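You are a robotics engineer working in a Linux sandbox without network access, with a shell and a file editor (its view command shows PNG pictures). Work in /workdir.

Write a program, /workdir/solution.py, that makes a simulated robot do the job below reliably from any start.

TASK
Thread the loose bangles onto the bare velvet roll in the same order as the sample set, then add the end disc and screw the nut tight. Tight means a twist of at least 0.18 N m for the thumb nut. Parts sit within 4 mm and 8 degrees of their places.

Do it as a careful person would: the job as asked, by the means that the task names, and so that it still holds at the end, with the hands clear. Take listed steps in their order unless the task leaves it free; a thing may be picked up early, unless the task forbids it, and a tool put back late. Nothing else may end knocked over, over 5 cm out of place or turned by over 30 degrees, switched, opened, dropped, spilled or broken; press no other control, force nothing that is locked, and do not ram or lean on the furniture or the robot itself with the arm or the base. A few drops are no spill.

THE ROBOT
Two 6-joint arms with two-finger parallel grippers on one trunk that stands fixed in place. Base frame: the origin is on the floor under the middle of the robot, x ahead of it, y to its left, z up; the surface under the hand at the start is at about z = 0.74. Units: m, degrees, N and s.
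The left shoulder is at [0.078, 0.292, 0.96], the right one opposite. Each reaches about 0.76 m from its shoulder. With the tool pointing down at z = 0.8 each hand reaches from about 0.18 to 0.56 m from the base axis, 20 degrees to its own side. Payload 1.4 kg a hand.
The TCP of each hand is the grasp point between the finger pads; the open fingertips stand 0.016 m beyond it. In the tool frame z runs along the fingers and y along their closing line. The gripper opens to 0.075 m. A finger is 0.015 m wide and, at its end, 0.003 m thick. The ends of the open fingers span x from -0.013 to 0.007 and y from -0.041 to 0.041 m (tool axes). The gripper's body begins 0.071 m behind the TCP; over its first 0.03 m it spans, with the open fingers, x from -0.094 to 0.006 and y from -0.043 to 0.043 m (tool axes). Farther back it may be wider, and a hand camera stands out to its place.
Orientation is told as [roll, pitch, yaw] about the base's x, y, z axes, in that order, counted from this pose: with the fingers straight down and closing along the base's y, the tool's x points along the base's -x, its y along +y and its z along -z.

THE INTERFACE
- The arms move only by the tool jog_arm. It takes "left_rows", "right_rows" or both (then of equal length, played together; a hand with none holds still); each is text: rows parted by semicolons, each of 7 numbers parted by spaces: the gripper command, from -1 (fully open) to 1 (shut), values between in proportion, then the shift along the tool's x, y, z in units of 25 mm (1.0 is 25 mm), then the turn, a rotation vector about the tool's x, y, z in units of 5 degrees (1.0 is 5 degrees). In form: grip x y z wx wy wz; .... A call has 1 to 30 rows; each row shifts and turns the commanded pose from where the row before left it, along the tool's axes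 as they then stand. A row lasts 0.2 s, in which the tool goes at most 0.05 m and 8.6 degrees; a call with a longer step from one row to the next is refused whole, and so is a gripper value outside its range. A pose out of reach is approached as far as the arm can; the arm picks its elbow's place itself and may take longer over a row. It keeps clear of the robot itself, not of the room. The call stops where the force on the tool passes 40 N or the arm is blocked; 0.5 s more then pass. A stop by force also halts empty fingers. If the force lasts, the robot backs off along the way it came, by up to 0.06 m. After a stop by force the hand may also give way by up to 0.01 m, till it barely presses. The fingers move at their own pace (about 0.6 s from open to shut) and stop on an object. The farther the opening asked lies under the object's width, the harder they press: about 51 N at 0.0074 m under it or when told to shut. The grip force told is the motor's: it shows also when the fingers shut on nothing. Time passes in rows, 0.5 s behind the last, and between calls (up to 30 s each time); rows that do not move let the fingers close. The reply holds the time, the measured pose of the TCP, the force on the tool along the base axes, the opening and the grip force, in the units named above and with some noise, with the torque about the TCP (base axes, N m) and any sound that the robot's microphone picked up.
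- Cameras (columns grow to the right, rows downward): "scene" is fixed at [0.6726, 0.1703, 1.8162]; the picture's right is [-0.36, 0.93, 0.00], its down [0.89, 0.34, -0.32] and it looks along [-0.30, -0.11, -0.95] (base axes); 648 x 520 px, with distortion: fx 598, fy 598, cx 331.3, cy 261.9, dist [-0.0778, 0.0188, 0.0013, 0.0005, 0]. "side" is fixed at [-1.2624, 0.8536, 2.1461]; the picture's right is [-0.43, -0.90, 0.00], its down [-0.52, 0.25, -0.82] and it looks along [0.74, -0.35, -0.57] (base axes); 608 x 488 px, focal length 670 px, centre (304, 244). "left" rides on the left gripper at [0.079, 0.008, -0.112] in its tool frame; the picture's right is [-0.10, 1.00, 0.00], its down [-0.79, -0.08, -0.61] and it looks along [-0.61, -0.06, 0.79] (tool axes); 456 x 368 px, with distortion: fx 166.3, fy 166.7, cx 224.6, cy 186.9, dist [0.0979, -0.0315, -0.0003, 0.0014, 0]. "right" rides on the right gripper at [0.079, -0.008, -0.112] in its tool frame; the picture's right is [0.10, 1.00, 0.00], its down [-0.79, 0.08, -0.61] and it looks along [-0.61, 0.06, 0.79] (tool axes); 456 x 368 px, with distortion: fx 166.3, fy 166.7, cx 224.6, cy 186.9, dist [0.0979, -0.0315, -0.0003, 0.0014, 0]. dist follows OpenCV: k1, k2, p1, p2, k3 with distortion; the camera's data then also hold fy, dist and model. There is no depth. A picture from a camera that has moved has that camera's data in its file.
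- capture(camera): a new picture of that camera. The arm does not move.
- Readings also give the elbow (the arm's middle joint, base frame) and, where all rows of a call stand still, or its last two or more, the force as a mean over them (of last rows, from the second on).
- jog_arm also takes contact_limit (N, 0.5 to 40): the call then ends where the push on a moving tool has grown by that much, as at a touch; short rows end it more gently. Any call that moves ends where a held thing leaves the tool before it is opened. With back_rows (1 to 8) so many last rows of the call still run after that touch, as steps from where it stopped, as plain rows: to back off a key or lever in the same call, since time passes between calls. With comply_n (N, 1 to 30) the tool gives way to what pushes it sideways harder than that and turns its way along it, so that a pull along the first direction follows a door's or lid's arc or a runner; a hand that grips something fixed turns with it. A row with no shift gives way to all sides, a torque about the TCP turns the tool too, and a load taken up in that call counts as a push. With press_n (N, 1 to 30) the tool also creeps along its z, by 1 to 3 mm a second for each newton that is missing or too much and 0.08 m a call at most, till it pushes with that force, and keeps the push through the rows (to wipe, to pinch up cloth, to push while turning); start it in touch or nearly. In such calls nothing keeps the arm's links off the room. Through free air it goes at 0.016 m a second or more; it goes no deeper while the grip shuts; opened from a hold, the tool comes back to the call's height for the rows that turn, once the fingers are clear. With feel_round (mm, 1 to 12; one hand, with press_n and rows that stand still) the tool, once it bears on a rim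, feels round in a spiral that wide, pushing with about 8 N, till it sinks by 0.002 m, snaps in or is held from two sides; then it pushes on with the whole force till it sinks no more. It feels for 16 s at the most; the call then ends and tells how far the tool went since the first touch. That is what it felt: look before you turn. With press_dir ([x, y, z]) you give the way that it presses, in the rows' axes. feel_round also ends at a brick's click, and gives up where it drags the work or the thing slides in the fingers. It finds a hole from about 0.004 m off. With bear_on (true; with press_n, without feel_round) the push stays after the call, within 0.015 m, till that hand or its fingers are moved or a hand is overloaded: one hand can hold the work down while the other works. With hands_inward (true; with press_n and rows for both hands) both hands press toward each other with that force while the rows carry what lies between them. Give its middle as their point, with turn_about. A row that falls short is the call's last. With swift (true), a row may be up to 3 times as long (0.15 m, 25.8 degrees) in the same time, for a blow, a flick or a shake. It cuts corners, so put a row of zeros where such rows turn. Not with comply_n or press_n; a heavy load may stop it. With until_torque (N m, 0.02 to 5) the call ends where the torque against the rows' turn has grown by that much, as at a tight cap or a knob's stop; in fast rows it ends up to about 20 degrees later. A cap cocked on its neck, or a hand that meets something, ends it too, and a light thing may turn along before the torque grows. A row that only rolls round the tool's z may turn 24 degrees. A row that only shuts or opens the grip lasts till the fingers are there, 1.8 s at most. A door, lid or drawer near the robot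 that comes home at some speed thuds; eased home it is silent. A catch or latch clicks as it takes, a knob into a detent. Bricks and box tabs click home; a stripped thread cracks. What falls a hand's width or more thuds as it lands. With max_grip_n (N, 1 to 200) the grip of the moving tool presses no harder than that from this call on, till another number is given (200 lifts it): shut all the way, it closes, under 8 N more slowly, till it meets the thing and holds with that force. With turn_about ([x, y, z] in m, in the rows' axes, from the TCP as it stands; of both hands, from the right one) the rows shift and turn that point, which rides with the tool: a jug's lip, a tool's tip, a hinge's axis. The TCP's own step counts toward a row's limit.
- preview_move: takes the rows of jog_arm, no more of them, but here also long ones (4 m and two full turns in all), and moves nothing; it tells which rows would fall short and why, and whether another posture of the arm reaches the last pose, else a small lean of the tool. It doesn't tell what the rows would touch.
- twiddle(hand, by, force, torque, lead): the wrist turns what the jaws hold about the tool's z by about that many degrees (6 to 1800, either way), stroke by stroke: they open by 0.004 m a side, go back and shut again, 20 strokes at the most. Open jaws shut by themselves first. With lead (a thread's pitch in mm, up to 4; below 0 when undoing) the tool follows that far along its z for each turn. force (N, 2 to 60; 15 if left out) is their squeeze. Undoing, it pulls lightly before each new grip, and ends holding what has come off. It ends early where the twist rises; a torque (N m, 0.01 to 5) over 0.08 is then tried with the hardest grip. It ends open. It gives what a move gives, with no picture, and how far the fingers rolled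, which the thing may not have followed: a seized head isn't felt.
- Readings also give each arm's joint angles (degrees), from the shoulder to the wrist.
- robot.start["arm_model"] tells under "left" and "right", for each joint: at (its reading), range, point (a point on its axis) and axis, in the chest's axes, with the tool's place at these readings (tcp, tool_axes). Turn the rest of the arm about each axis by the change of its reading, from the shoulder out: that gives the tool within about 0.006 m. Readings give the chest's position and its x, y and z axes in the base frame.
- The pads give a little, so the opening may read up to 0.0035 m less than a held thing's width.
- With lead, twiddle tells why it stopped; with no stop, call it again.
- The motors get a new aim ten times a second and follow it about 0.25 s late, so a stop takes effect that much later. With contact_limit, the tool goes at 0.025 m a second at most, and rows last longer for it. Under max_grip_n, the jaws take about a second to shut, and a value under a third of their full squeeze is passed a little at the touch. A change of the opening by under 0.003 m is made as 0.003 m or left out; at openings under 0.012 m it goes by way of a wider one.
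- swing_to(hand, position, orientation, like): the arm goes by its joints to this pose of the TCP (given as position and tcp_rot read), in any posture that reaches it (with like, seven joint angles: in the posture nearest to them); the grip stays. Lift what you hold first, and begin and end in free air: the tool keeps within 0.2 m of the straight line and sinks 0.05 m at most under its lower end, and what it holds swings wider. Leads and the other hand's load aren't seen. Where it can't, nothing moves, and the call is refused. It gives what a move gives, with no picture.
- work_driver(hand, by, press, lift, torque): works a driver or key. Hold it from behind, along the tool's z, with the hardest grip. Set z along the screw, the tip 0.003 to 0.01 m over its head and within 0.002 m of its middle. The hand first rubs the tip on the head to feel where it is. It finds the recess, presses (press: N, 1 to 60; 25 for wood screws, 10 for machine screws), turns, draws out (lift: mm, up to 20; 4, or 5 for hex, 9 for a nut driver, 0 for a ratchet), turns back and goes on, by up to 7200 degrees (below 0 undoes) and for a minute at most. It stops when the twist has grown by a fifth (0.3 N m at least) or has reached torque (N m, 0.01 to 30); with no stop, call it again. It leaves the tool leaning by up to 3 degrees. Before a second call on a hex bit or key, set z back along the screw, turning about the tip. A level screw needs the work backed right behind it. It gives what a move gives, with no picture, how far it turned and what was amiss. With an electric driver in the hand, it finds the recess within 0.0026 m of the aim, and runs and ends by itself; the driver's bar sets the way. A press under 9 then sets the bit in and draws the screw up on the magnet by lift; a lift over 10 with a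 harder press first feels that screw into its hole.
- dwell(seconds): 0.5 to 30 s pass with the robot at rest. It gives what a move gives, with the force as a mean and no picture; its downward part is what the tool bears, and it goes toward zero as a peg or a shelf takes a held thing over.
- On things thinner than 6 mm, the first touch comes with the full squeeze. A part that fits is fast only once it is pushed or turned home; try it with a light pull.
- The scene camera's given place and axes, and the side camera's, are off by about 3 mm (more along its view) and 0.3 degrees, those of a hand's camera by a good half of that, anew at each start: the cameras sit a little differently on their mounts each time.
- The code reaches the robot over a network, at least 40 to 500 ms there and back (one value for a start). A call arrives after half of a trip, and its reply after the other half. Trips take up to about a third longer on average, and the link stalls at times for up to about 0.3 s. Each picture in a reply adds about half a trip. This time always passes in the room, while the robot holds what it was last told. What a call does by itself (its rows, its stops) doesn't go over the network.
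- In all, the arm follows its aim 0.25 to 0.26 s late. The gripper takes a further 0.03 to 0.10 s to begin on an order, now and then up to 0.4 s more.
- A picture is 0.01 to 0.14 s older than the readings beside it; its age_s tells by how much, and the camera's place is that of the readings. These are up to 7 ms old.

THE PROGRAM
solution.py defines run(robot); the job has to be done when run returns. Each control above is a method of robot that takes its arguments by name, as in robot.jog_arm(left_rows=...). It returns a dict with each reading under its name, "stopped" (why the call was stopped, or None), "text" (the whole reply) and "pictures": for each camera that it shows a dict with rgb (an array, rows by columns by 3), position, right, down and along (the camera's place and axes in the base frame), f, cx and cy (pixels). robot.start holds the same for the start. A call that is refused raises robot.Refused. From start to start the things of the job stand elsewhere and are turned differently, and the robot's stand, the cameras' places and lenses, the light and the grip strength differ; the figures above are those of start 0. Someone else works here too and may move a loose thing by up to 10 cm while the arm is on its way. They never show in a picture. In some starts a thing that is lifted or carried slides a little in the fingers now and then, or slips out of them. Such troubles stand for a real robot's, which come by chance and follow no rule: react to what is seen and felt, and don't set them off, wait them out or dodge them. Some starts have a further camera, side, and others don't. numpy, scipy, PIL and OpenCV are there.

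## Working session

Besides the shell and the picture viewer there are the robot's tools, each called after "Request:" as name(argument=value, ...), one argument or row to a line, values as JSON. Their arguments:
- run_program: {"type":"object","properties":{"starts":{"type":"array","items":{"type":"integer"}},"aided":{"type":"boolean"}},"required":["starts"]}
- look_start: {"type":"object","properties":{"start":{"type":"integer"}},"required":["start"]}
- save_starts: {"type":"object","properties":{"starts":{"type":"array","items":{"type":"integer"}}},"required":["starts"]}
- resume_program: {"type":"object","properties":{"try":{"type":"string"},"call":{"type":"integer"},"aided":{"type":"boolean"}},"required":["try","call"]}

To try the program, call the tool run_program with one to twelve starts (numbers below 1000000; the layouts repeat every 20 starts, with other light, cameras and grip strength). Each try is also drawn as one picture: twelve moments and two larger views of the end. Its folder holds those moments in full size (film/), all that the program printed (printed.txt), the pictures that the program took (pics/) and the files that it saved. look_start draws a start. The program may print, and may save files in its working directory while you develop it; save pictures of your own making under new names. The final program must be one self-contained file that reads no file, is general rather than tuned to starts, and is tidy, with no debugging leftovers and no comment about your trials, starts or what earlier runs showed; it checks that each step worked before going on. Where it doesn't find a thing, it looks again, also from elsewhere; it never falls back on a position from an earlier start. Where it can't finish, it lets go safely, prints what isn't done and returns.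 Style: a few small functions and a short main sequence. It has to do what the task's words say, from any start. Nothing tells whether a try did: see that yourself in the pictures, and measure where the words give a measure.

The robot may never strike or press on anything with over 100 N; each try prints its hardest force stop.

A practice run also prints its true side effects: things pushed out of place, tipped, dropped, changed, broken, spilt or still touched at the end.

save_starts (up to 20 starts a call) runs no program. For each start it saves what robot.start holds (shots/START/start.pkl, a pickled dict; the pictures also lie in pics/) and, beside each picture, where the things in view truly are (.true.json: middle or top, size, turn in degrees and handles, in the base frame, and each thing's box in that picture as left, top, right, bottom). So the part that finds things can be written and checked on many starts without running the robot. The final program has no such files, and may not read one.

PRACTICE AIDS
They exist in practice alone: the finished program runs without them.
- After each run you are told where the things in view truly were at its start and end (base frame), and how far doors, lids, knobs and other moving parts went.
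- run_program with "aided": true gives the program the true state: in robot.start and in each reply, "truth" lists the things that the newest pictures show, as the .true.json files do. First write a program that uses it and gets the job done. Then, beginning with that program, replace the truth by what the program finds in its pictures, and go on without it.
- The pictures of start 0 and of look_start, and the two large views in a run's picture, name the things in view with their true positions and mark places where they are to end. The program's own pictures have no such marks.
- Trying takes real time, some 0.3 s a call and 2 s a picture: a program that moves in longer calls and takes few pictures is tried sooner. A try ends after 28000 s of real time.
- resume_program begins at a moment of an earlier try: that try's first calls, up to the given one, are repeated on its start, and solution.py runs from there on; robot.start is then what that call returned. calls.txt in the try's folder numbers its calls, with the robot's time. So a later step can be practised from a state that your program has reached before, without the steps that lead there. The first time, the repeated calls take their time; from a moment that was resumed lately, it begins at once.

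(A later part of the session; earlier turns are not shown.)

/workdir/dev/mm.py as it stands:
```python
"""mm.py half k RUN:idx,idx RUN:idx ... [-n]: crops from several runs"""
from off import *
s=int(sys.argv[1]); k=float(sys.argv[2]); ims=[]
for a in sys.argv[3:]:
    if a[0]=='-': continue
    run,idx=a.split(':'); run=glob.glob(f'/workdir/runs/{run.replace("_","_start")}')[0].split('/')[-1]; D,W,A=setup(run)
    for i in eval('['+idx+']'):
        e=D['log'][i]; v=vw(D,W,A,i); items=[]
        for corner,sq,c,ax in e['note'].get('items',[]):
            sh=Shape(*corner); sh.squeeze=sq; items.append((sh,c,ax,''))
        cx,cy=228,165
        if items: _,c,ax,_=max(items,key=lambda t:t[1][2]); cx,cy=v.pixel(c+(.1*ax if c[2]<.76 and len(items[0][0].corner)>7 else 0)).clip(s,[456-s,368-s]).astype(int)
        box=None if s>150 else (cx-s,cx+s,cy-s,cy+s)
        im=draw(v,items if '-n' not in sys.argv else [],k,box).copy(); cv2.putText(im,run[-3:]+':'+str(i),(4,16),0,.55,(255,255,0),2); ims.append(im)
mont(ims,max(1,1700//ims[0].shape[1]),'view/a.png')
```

```bash
cd /workdir && ls && wc src/*.py && rm -f view/*.png && python3 dev/mm.py 50 4 035_829:85,107,125,146
```

```text
__pycache__
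dev
pics
runs
shots
solution.py
src
src_032
src_033
src_035
src_ctx5
src_ctx7
src_ctx8
src_ctx9
start0
view
   95   502  4085 src/10_geometry.py
  120   868  6139 src/20_shapes.py
  346  2640 19678 src/30_vision.py
  109   719  5628 src/40_world.py
  325  2487 18315 src/50_arm.py
  654  3767 29780 src/60_job.py
 1649 10983 83625 total
```

```bash
cd /workdir && cat src/30_vision.py
```

```text
# ---------------------------------------------------------------- seeing

def camera_pose(picture):
    axes = np.column_stack([picture["right"], picture["down"], picture["along"]])
    return np.array(picture["position"], float), Rotation.from_matrix(axes).as_matrix()


class View:
    """A hand camera's picture together with where the camera and the tool really were."""

    def __init__(self, picture, arm):
        eye, axes = camera_pose(picture)
        R = axes @ arm.mount[1].T
        self.q = arm.chain.angles(eye - R @ arm.mount[0], R)
        (self.eye, self.axes), self.tool, self.gap = arm.camera(self.q), arm.true(self.q), picture["gap"]
        self.rgb = picture["rgb"].astype(np.float32) + 12
        self.focal = np.array([picture["f"], picture.get("fy", picture["f"])])
        self.middle, self.lens = np.array([picture["cx"], picture["cy"]]), picture.get("dist", np.zeros(5))
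        self.arm, self.screens = arm, arm.world.screens()  # (shape, centre, axis) of solids that may stand in the way

    def pixel(self, points):
        local = (points - self.eye) @ self.axes
        x, y = np.moveaxis(local[..., :2] / np.maximum(local[..., 2:], 1e-3), -1, 0)
        k1, k2, p1, p2, k3 = self.lens
        r2 = np.minimum(x * x + y * y, 3.2)
        grow = 1 + r2 * (k1 + r2 * (k2 + r2 * k3))
        bent = [x * grow + 2 * p1 * x * y + p2 * (r2 + 2 * x * x), y * grow + p1 * (r2 + 2 * y * y) + 2 * p2 * x * y]
        return np.stack(bent, -1) * self.focal + self.middle

    def read(self, pixels):
        grid = pixels.reshape(-1, pixels.shape[-2], 2).astype(np.float32)
        values = cv2.remap(self.rgb, grid, None, cv2.INTER_CUBIC, borderMode=cv2.BORDER_REPLICATE)
        return np.maximum(values, 8).reshape(*pixels.shape[:-1], 3)

    def colours(self, points):
        """Logarithms of red, green and blue at points in the room."""
        return np.log(self.read(self.pixel(points)))

    def framed(self, points):
        """Which points lie inside the picture and not behind the gripper or the platform."""
        pixels = self.pixel(points)
        inside = ((pixels > 2) & (pixels < np.array(self.rgb.shape[1::-1]) - 3)).all(-1)
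        eye, ray = (self.eye - self.tool[0]) @ self.tool[1], (points - self.eye) @ self.tool[1]
        with np.errstate(all="ignore"):
            _, y, z = np.moveaxis(eye + ray * (0.007 - eye[0]) / ray[..., :1], -1, 0)
        beside = abs(y) - self.gap / 2
        finger = (z < 0.022) & (beside > -0.002 - 0.3 * (0.016 - z).clip(0)) & (beside < 0.006 + 0.5 * (0.016 - z))
        finger &= abs(eye[1] + ray[..., 1]) > self.gap / 2 + 0.003
        over = points + (self.eye - points) * ((PLATFORM[2] - points[..., 2:]) / (self.eye[2] - points[..., 2:])).clip(0, 1)
        return inside & (abs(over[..., :2]) > PLATFORM[:2] + 0.004).any(-1) & ~((ray[..., 0] < 0) & (finger | (z < -0.04)))

    def shows(self, points):
        seen = self.framed(points)
        for shape, centre, axis in self.screens:
            seen &= ~shape.hides((points - centre) @ frame(axis), (self.eye - centre) @ frame(axis))
        return seen


def edges(view, shape, centre, axis):
    """A shape's edges that the picture can show, counted from its centre, and their share of all its edges."""
    R = shape.squeeze @ frame(axis)
    points, tangents, weights = shape.outline(np.linalg.solve(R, view.eye - centre))
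    seen = view.shows(centre + points @ R.T)
    return points[seen] @ R.T, tangents[seen] @ R.T, weights[seen], weights[seen].sum() / weights.sum()


def tints(view, shape, centre, axis):
    """Colours found on a shape's faces, darkest first."""
    R = shape.squeeze @ frame(axis)
    points = centre + shape.surface(np.linalg.solve(R, view.eye - centre)) @ R.T
    seen = view.shows(points)
    colours = view.colours(points[seen] if seen.any() else centre[None])
    return colours[np.argsort(colours.sum(1))]


def edge_strength(view, points, tangents, weights, reach, own):
    """Contrast across edges, for every half pixel up to `reach` beside them.

    Given the thing's `own` colour, its contours count only where they lead from the background to that colour.
    """
    pixels = view.pixel(points)
    along = unit(view.pixel(points + 1e-4 * tangents) - pixels)
    across, offsets = along[:, ::-1] * [1, -1], np.arange(-reach - 0.5, reach + 0.6, 0.5)
    line = pixels[:, None] + offsets[:, None] * across[:, None]
    profile = sum(view.read(line + shift * along[:, None]) for shift in (-1, 0, 1)) / 3
    level = profile.mean(1, keepdims=True) / 2 + profile.mean((1, 2), keepdims=True) / 2
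    change = (profile[:, 2:] - profile[:, :-2]) / level
    strength = np.linalg.norm(change, axis=-1)
    if own is not None:
        strength *= ((change * (np.exp(own) - profile[:, :2].mean(1, keepdims=True))).sum(-1) > 0) | (weights < 1)[:, None]
    return pixels, across, offsets[1:-1], strength


def fit(view, shape, centre, axis=UP, slack=0.02, sway=10.0, rise=None, widths=(2, 1.5, 1, 0.7), plain=True):
    """Slide a shape onto its edges in the picture; returns centre, axis and how well they show (0 to 1).

    `slack` and `rise` (m) and `sway` (degrees) tell how far off the first guess may be; `plain` things have one colour.
    """
    trust = np.diag(np.array([slack, slack, rise or slack, np.radians(sway), np.radians(sway)]) ** -2.0)
    start, R0, moved = centre, frame(axis), np.zeros(5)
    for width in widths:
        local, tangents, weights, share = edges(view, shape, centre, axis)
        if share < 0.2:
            return centre, axis, 0.0
        R, own = np.eye(3), np.median(tints(view, shape, centre, axis), axis=0) if plain else None
        for _ in range(3):
            points = centre + local @ R.T
            pixels, across, offsets, strength = edge_strength(view, points, tangents @ R.T, weights, np.ceil(3 * width), own)
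            vote = (strength + 0.01) ** 3 * np.exp(-(offsets / width) ** 2 / 2)
            off = vote @ offsets / vote.sum(1)
            weight = weights * np.minimum(4 * strength[:, abs(offsets) <= width].max(1), 1) / (1 + (off / width) ** 2)
            ways = [X, Y, UP, np.cross(R0[:, 0], points - centre), np.cross(R0[:, 1], points - centre)]
            J = np.column_stack([((view.pixel(points + 1e-4 * way) - pixels) * across).sum(1) * 1e4 for way in ways])
            moved += np.linalg.solve(J.T * weight @ J + trust, J.T * weight @ off - trust @ moved)
            centre, tip = start + moved[:3], turn(R0[:, :2] @ np.degrees(moved[3:]))
            R, axis = turn(np.cross(axis, tip @ R0[:, 2]), 180 / np.pi) @ R, tip @ R0[:, 2]
    _, _, offsets, strength = edge_strength(view, centre + local @ R.T, tangents @ R.T, weights, 2.5, own)
    sharp = (strength[:, abs(offsets) < 0.6].max(1) - 0.02).clip(0) / (strength.max(1) + 0.02)
    return centre, axis, (sharp ** 2) @ weights / weights.sum() * min(1, 0.3 + share)


def seek(view, shape, centre, axis):
    """The place near here at which a shape's contours all lead to the same colour; shadows and highlights count little."""
    local, tangents, weights, _ = edges(view, shape, centre, axis)
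    points, tangents = centre + local[weights == 1][::2], tangents[weights == 1][::2]
    if len(points) < 5:
        return centre
    shifts = np.array(list(itertools.product(np.arange(-0.01, 0.0101, 0.001), repeat=2))) @ frame(unit(view.eye - centre)).T[:2]
    pixels = view.pixel(points + shifts[:, None])
    across = unit(view.pixel(points + 1e-4 * tangents) - view.pixel(points))[:, ::-1] * [1.2, -1.2]
    steps = np.log(view.read(pixels + across) / view.read(pixels - across)) @ (np.eye(3) - 0.25)
    steps /= np.linalg.norm(steps, axis=-1, keepdims=True) + 0.2
    return centre + shifts[np.linalg.norm(steps.mean(1), axis=-1).argmax()]


def fit_near(view, shape, centre, axis, sway, slack=0.005, plain=True):
    """Fit a part that may be up to a centimetre from here."""
    starts = (centre, (2, 1.5, 1, 0.7)), (seek(view, shape, centre, axis), (1.5, 1, 0.7))
    return max((fit(view, shape, start, axis, slack, sway, widths=widths, plain=plain) for start, widths in starts), key=lambda found: found[2])


def round_things(view, height, on, off, cell=0.003):
    """Places on a level plane where a circle of radius `on` differs all round from the radii `off`."""
    grid = np.stack(np.meshgrid(np.arange(0.1, 0.78, cell), np.arange(-0.66, 0.66, cell), [height], indexing="ij"), -1)[:, :, 0]
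    top = cv2.GaussianBlur(view.colours(grid), (0, 0), 0.6)
    seen = view.framed(grid) & (unit(view.eye - grid)[..., 2] > 0.5)

    def shifted(by):
        return cv2.warpAffine(top, np.array([[1, 0, -by[1] / cell], [0, 1, -by[0] / cell]]), top.shape[1::-1])

    contrast = []
    for way in circle(16):
        here = shifted(way * on)
        steps = np.array([here - shifted(way * r) for r in off])
        contrast.append(steps.min(0).clip(0) + steps.max(0).clip(None, 0))
    contrast = np.array(contrast)
    score = np.sort((contrast * unit(contrast.mean(0))).sum(-1), axis=0)[3:9].mean(0)
    score *= ndimage.uniform_filter(seen * 1.0, int(2 * on / cell) + 3) > 0.85
    peaks = (score == ndimage.maximum_filter(score, 11)) & (score > 0.04)
    return grid[peaks][np.argsort(-score[peaks])]


Sight = namedtuple("Sight", "kind centre axis quality")
HUES = dict(blue=108, teal=173, green=228, gold=281)  # directions from grey, by (red, blue) against green
PATTERNS = dict(green=(0.028, (0.016, 0.041)), ruby=(0.028, (0.05,)), disc=(0.019, (0.041,)), nut=(0.006, (0.024,)))


def hue(colour):
    return colour[..., [0, 2]] - colour[..., 1:2] - [0.09, -0.16]


def is_velvet(colour):
    red, blue = np.moveaxis(hue(colour), -1, 0)
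    return (red > 0.05) & (blue > 0.15 - 0.2 * red) & (blue < 0.5)


def tinge(colour, ground, blur):
    """How strongly a colour tends to one of the plain hues, and to which; `blur` is how much of the ground may be mixed in."""
    shade = hue(colour) - hue(ground) * min(blur, np.exp((colour - ground).mean()))
    return max((shade @ (turn(UP, way) @ X)[:2], name) for name, way in HUES.items())


def named(view, kind, centre, axis):
    """What a thing with the outline of `kind` is, by its colour; None if it is none of the parts."""
    colours, far = tints(view, SHAPES[kind], centre, axis), np.linalg.norm(view.eye - centre)
    dark, light = np.median(colours[:len(colours) // 2 + 1], axis=0), np.median(colours[len(colours) // 2:], axis=0)
    ground = np.median(view.colours(centre + circle(16) * (0.025 if kind == "nut" else 0.045)), axis=0)
    if kind == "nut":
        strength, nearest = tinge(dark, ground, 0)
        return kind if strength > 0.25 and nearest == "gold" else None
    inside = np.median(view.colours(centre + circle(12) @ frame(axis).T * 0.01), axis=0)
    solid = np.linalg.norm(inside - light) < 0.5 * np.linalg.norm(inside - ground)
    brown = min(hue(light)[0], hue(dark)[0]) > 0.04 and -0.3 < hue(light)[1] < 0.12 and (light - ground).mean() < -0.1
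    if solid and brown:
        return "disc"
    for colour, faint in ((dark, max(0.15, 0.055 / far)), (light, 0.42)):
        strength, nearest = tinge(colour, ground, 0.7 * (kind in BANGLES))
        if strength > faint + 0.1 * (nearest == "blue") and (dark - ground).mean() < -0.2:
            return nearest
    stones = far > 0.22 or kind != "ruby" or (hue(colours) > [0.5, -0.15]).all(1).any()
    return "pearl" if (light - ground).mean() > -0.1 else "ruby" if (dark - ground).mean() < -0.5 and stones else None


def recognise(view, kind, centre, axis=UP, sway=12, fitter=fit):
    """Fit a part from about here; if its colour tells of another kind, fit that one."""
    on_edge = axis[2] < 0.1
    for _ in range(2):
        fits = [fitter(view, SHAPES[kind], centre, axis, slack=0.02, sway=min(sway, 1) if kind == "nut" else sway, plain=plain)
                for plain in {True, kind != "pearl"}]
        centre, axis, quality = max(fits, key=lambda found: found[2])
        likely = quality and abs(centre[2] - BOARD) < 0.05 and (on_edge or axis[2] > 0.8 and unit(view.eye - centre) @ axis > 0.35)
        name = named(view, kind, centre, axis) if likely else None
        if name in (kind, None):
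            break
        kind = name
    return Sight(kind, centre, axis, quality * (name == kind))


def recognise_tilted(view, kind, centre, fitter=fit):
    """The best fit of a part that may lie flat or aslant; from straight above, its shadow can make it look aslant."""
    flat = recognise(view, kind, centre, UP, 0.3, fitter)
    margin = np.interp(angle(unit(view.eye - centre), UP), [25, 40], [0.14, 0.05])
    tilted = [recognise(view, kind, centre, axis, 12, fitter) for axis in [UP, *unit(UP + 0.3 * circle(5))] if kind != "nut"]
    return max([flat, *tilted], key=lambda sight: sight.quality + margin * (sight is flat))


def recognise_close(view, kind, centre):
    """The best fit of a part from close by; if its middle is high over the board, it may stand on its edge."""
    sight = recognise_tilted(view, kind, centre, fit_near)
    if kind != "nut" and max(centre[2], sight.centre[2]) > BOARD + 0.019:
        upright = max((recognise(view, kind, centre, way, 8, fit_near) for way in circle(16) if way[0] > 0), key=lambda sight: sight.quality)
        return upright if upright.quality > max(0.5, sight.quality - 0.1) else sight
    return sight


def loose_parts(view, patterns=tuple(PATTERNS), known=()):
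    """All parts that show well in a picture; `known` ones, which were expected there, need show less well."""
    def worth(sight):
        return sight.quality + 0.15 * any(sight is other for other in known)

    sights = list(known)
    for kind in patterns:
        for guess in round_things(view, BOARD + HEIGHT[kind] / 2 - 0.002, *PATTERNS[kind])[:12]:
            if view.shows(guess + circle(8) * 0.02).mean() > 0.6 and all(apart(guess, s.centre) > 0.04 or worth(s) < 0.7 for s in sights):
                sights.append(recognise_tilted(view, kind, guess) if kind == "ruby" else recognise(view, kind, guess, fitter=fit_near if kind == "nut" else fit))
    found = []
    for sight in sorted(sights, key=worth, reverse=True):
        if worth(sight) > 0.52 and all(apart(sight.centre, s.centre) > 0.035 for s in found):
            found.append(sight)
    return found


def velvet_share(view, roll, low, high):
    """How much of a stand's front shows bare velvet between two heights; what is hidden counts half."""
    heights = np.arange(low, high, 0.001)[:, None, None]
    ways = apply(turn(UP, heading(view.eye - roll.centre) + np.linspace(-40, 40, 17)), X)
    points = (roll.centre + heights * roll.axis + np.interp(heights, [0.15, ROLL_TOP], [0.0258, 0.017]) * ways).reshape(-1, 3)
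    return np.where(view.shows(points), is_velvet(view.colours(points)), 0.5).mean()


def fit_stand(view, kind, foot, parts=(), sway=4):
    """Fit the roll (carrying `parts`) or the sample set from about here."""
    shape = stand(*(parts if kind == "roll" else FULL))
    return Sight(kind, *fit(view, shape, foot, sway=sway, widths=(3, 2, 1.5, 1, 0.7), plain=False))


def recognise_stand(view, kind, foot):
    """Fit a stand that is not on the map yet; only the roll shows velvet."""
    sight = fit_stand(view, kind, foot)
    velvet = velvet_share(view, sight, 0.07, 0.15)
    return sight._replace(quality=sight.quality * (velvet > 0.6 if kind == "roll" else velvet < 0.35))


def stand_guesses(view):
    """Where a round base shows, or a nut or stud on top of a stand."""
    bases, tops = round_things(view, BOARD + 0.012, 0.046, (0.066,)), round_things(view, BOARD + 0.168, 0.02, (0.04,))
    return np.vstack([bases[:4], tops[:3]]) * [1, 1, 0] + BOARD * UP


def rests(kind, stack):
    """The ways in which a part may rest at the roll's top: tilt, height, and the offset toward which it leans."""
    ways = dict(disc=[(0, 0.167, 0)], nut=[(0, NUT_HOME, 0), (0, NUT_SET, 0), (26, 0.187, 0.009)]).get(kind) or [
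        (tilt, height + HEIGHT[kind] * 0.4, off) for tilt, height, off in ((17, 0.142, 0.001), (32, 0.143, 0.004), (43, 0.146, 0.009))]
    if kind in BANGLES and stack_top(stack) > 0.125:
        ways.append((0, stack_top(stack) + HEIGHT[kind] / 2 - 0.001, 0))
    return [(tilt, height, off, way) for tilt, height, off in ways for way in circle(12 if tilt else 1)]


def on_top(looks, kind):
    """The part at the roll's top, as it best fits all these looks at the roll."""
    sights = []
    for tilt, height, off, way in rests(kind, looks[0][0].arm.world.stack):
        qualities = []
        for view, roll in looks:
            view.screens = [(stand(), roll.centre, roll.axis)] * (kind in BANGLES)
            guess = roll.centre + height * roll.axis + off * way, turn(np.cross(roll.axis, way), tilt) @ roll.axis
            centre, axis, quality = fit(view, SHAPES[kind], *guess, slack=0.002 if tilt else 0.001, sway=6 if tilt and kind != "nut" else 2,
                                        rise=0.002 if tilt else 0.004, widths=(2, 1.2, 0.7))
            if kind in BANGLES:
                as_guessed = angle(axis, roll.axis) > 9 if tilt else 1.1 * (abs(centre - guess[0])[2] < 0.004)
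                quality *= as_guessed * (1 - is_velvet(tints(view, SHAPES[kind], centre, axis)).mean())
            qualities.append(quality)
        sights.append(Sight(kind, centre, axis, np.mean(qualities)))
    return max(sights, key=lambda sight: sight.quality)


BANDS = dict(gold=(0.17, -0.63, -0.22), teal=(-0.7, 0.07, -0.5), pearl=(-0.07, 0.02, 0.25), blue=(-0.28, 0.72, -0.5),
             green=(-0.6, -0.59, -0.48), ruby=(0.21, -0.11, -0.17), velvet=(0.31, 0.19, -0.2), base=(0.13, -0.05, -0.07))


def band_costs(view, sight):
    """For each millimetre up a stand's front, how far its hue and lightness are from each kind's; summed from the bottom."""
    foot, axis = sight.centre, sight.axis
    ways = apply(turn(UP, heading(view.eye - foot) + np.linspace(-40, 40, 31)), X)
    colours = view.colours(foot + np.arange(0.0105, 0.159, 0.001)[:, None, None] * axis + 0.03 * ways).mean(1)
    wood = view.colours(foot + BASE_TOP * axis + 0.041 * ways).mean()
    rows = np.column_stack([hue(colours), 0.6 * (colours.mean(1) - wood)])
    return {kind: np.append(0, np.linalg.norm(rows - band, axis=1).clip(0, 0.7).cumsum()) for kind, band in BANDS.items()}


def read_stack(view, sight):
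    """The bangles on a stand, bottom first: the run of known heights that best explains its bands of colour."""
    cost = band_costs(view, sight)
    best, top = {row: (cost["base"][row], ()) for row in range(14)}, len(cost["base"]) - 1
    for row in range(top):
        for kind in BANGLES if row in best else ():
            for end in round(HEIGHT[kind] * 1000) + row + np.arange(-1, 3):
                if end <= top:
                    option = best[row][0] + cost[kind][end] - cost[kind][row] + 0.5, best[row][1] + (kind,)
                    best[end] = min(best.get(end, option), option)
    return min((value + cost["velvet"][-1] - cost["velvet"][row], kinds) for row, (value, kinds) in best.items())[1]


def stack_gain(view, roll, stack, kind):
    """How much better one more bangle on the stack explains the roll's bands of colour; below zero if it is not there."""
    cost = band_costs(view, roll)

    def misfit(kinds):
        ends = np.cumsum([0] + [round(HEIGHT[name] * 1000) for name in kinds] + [200])[:, None] + np.arange(8, 19)
        ends = ends.clip(0, len(cost["base"]) - 1)
        spans = zip([*kinds, "velvet"], ends, ends[1:])
        return (cost["base"][ends[0]] + sum(cost[name][end] - cost[name][start] for name, start, end in spans)).min()

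    return (misfit(stack) - misfit(stack + (kind,))) / (HEIGHT[kind] * 1000)
```

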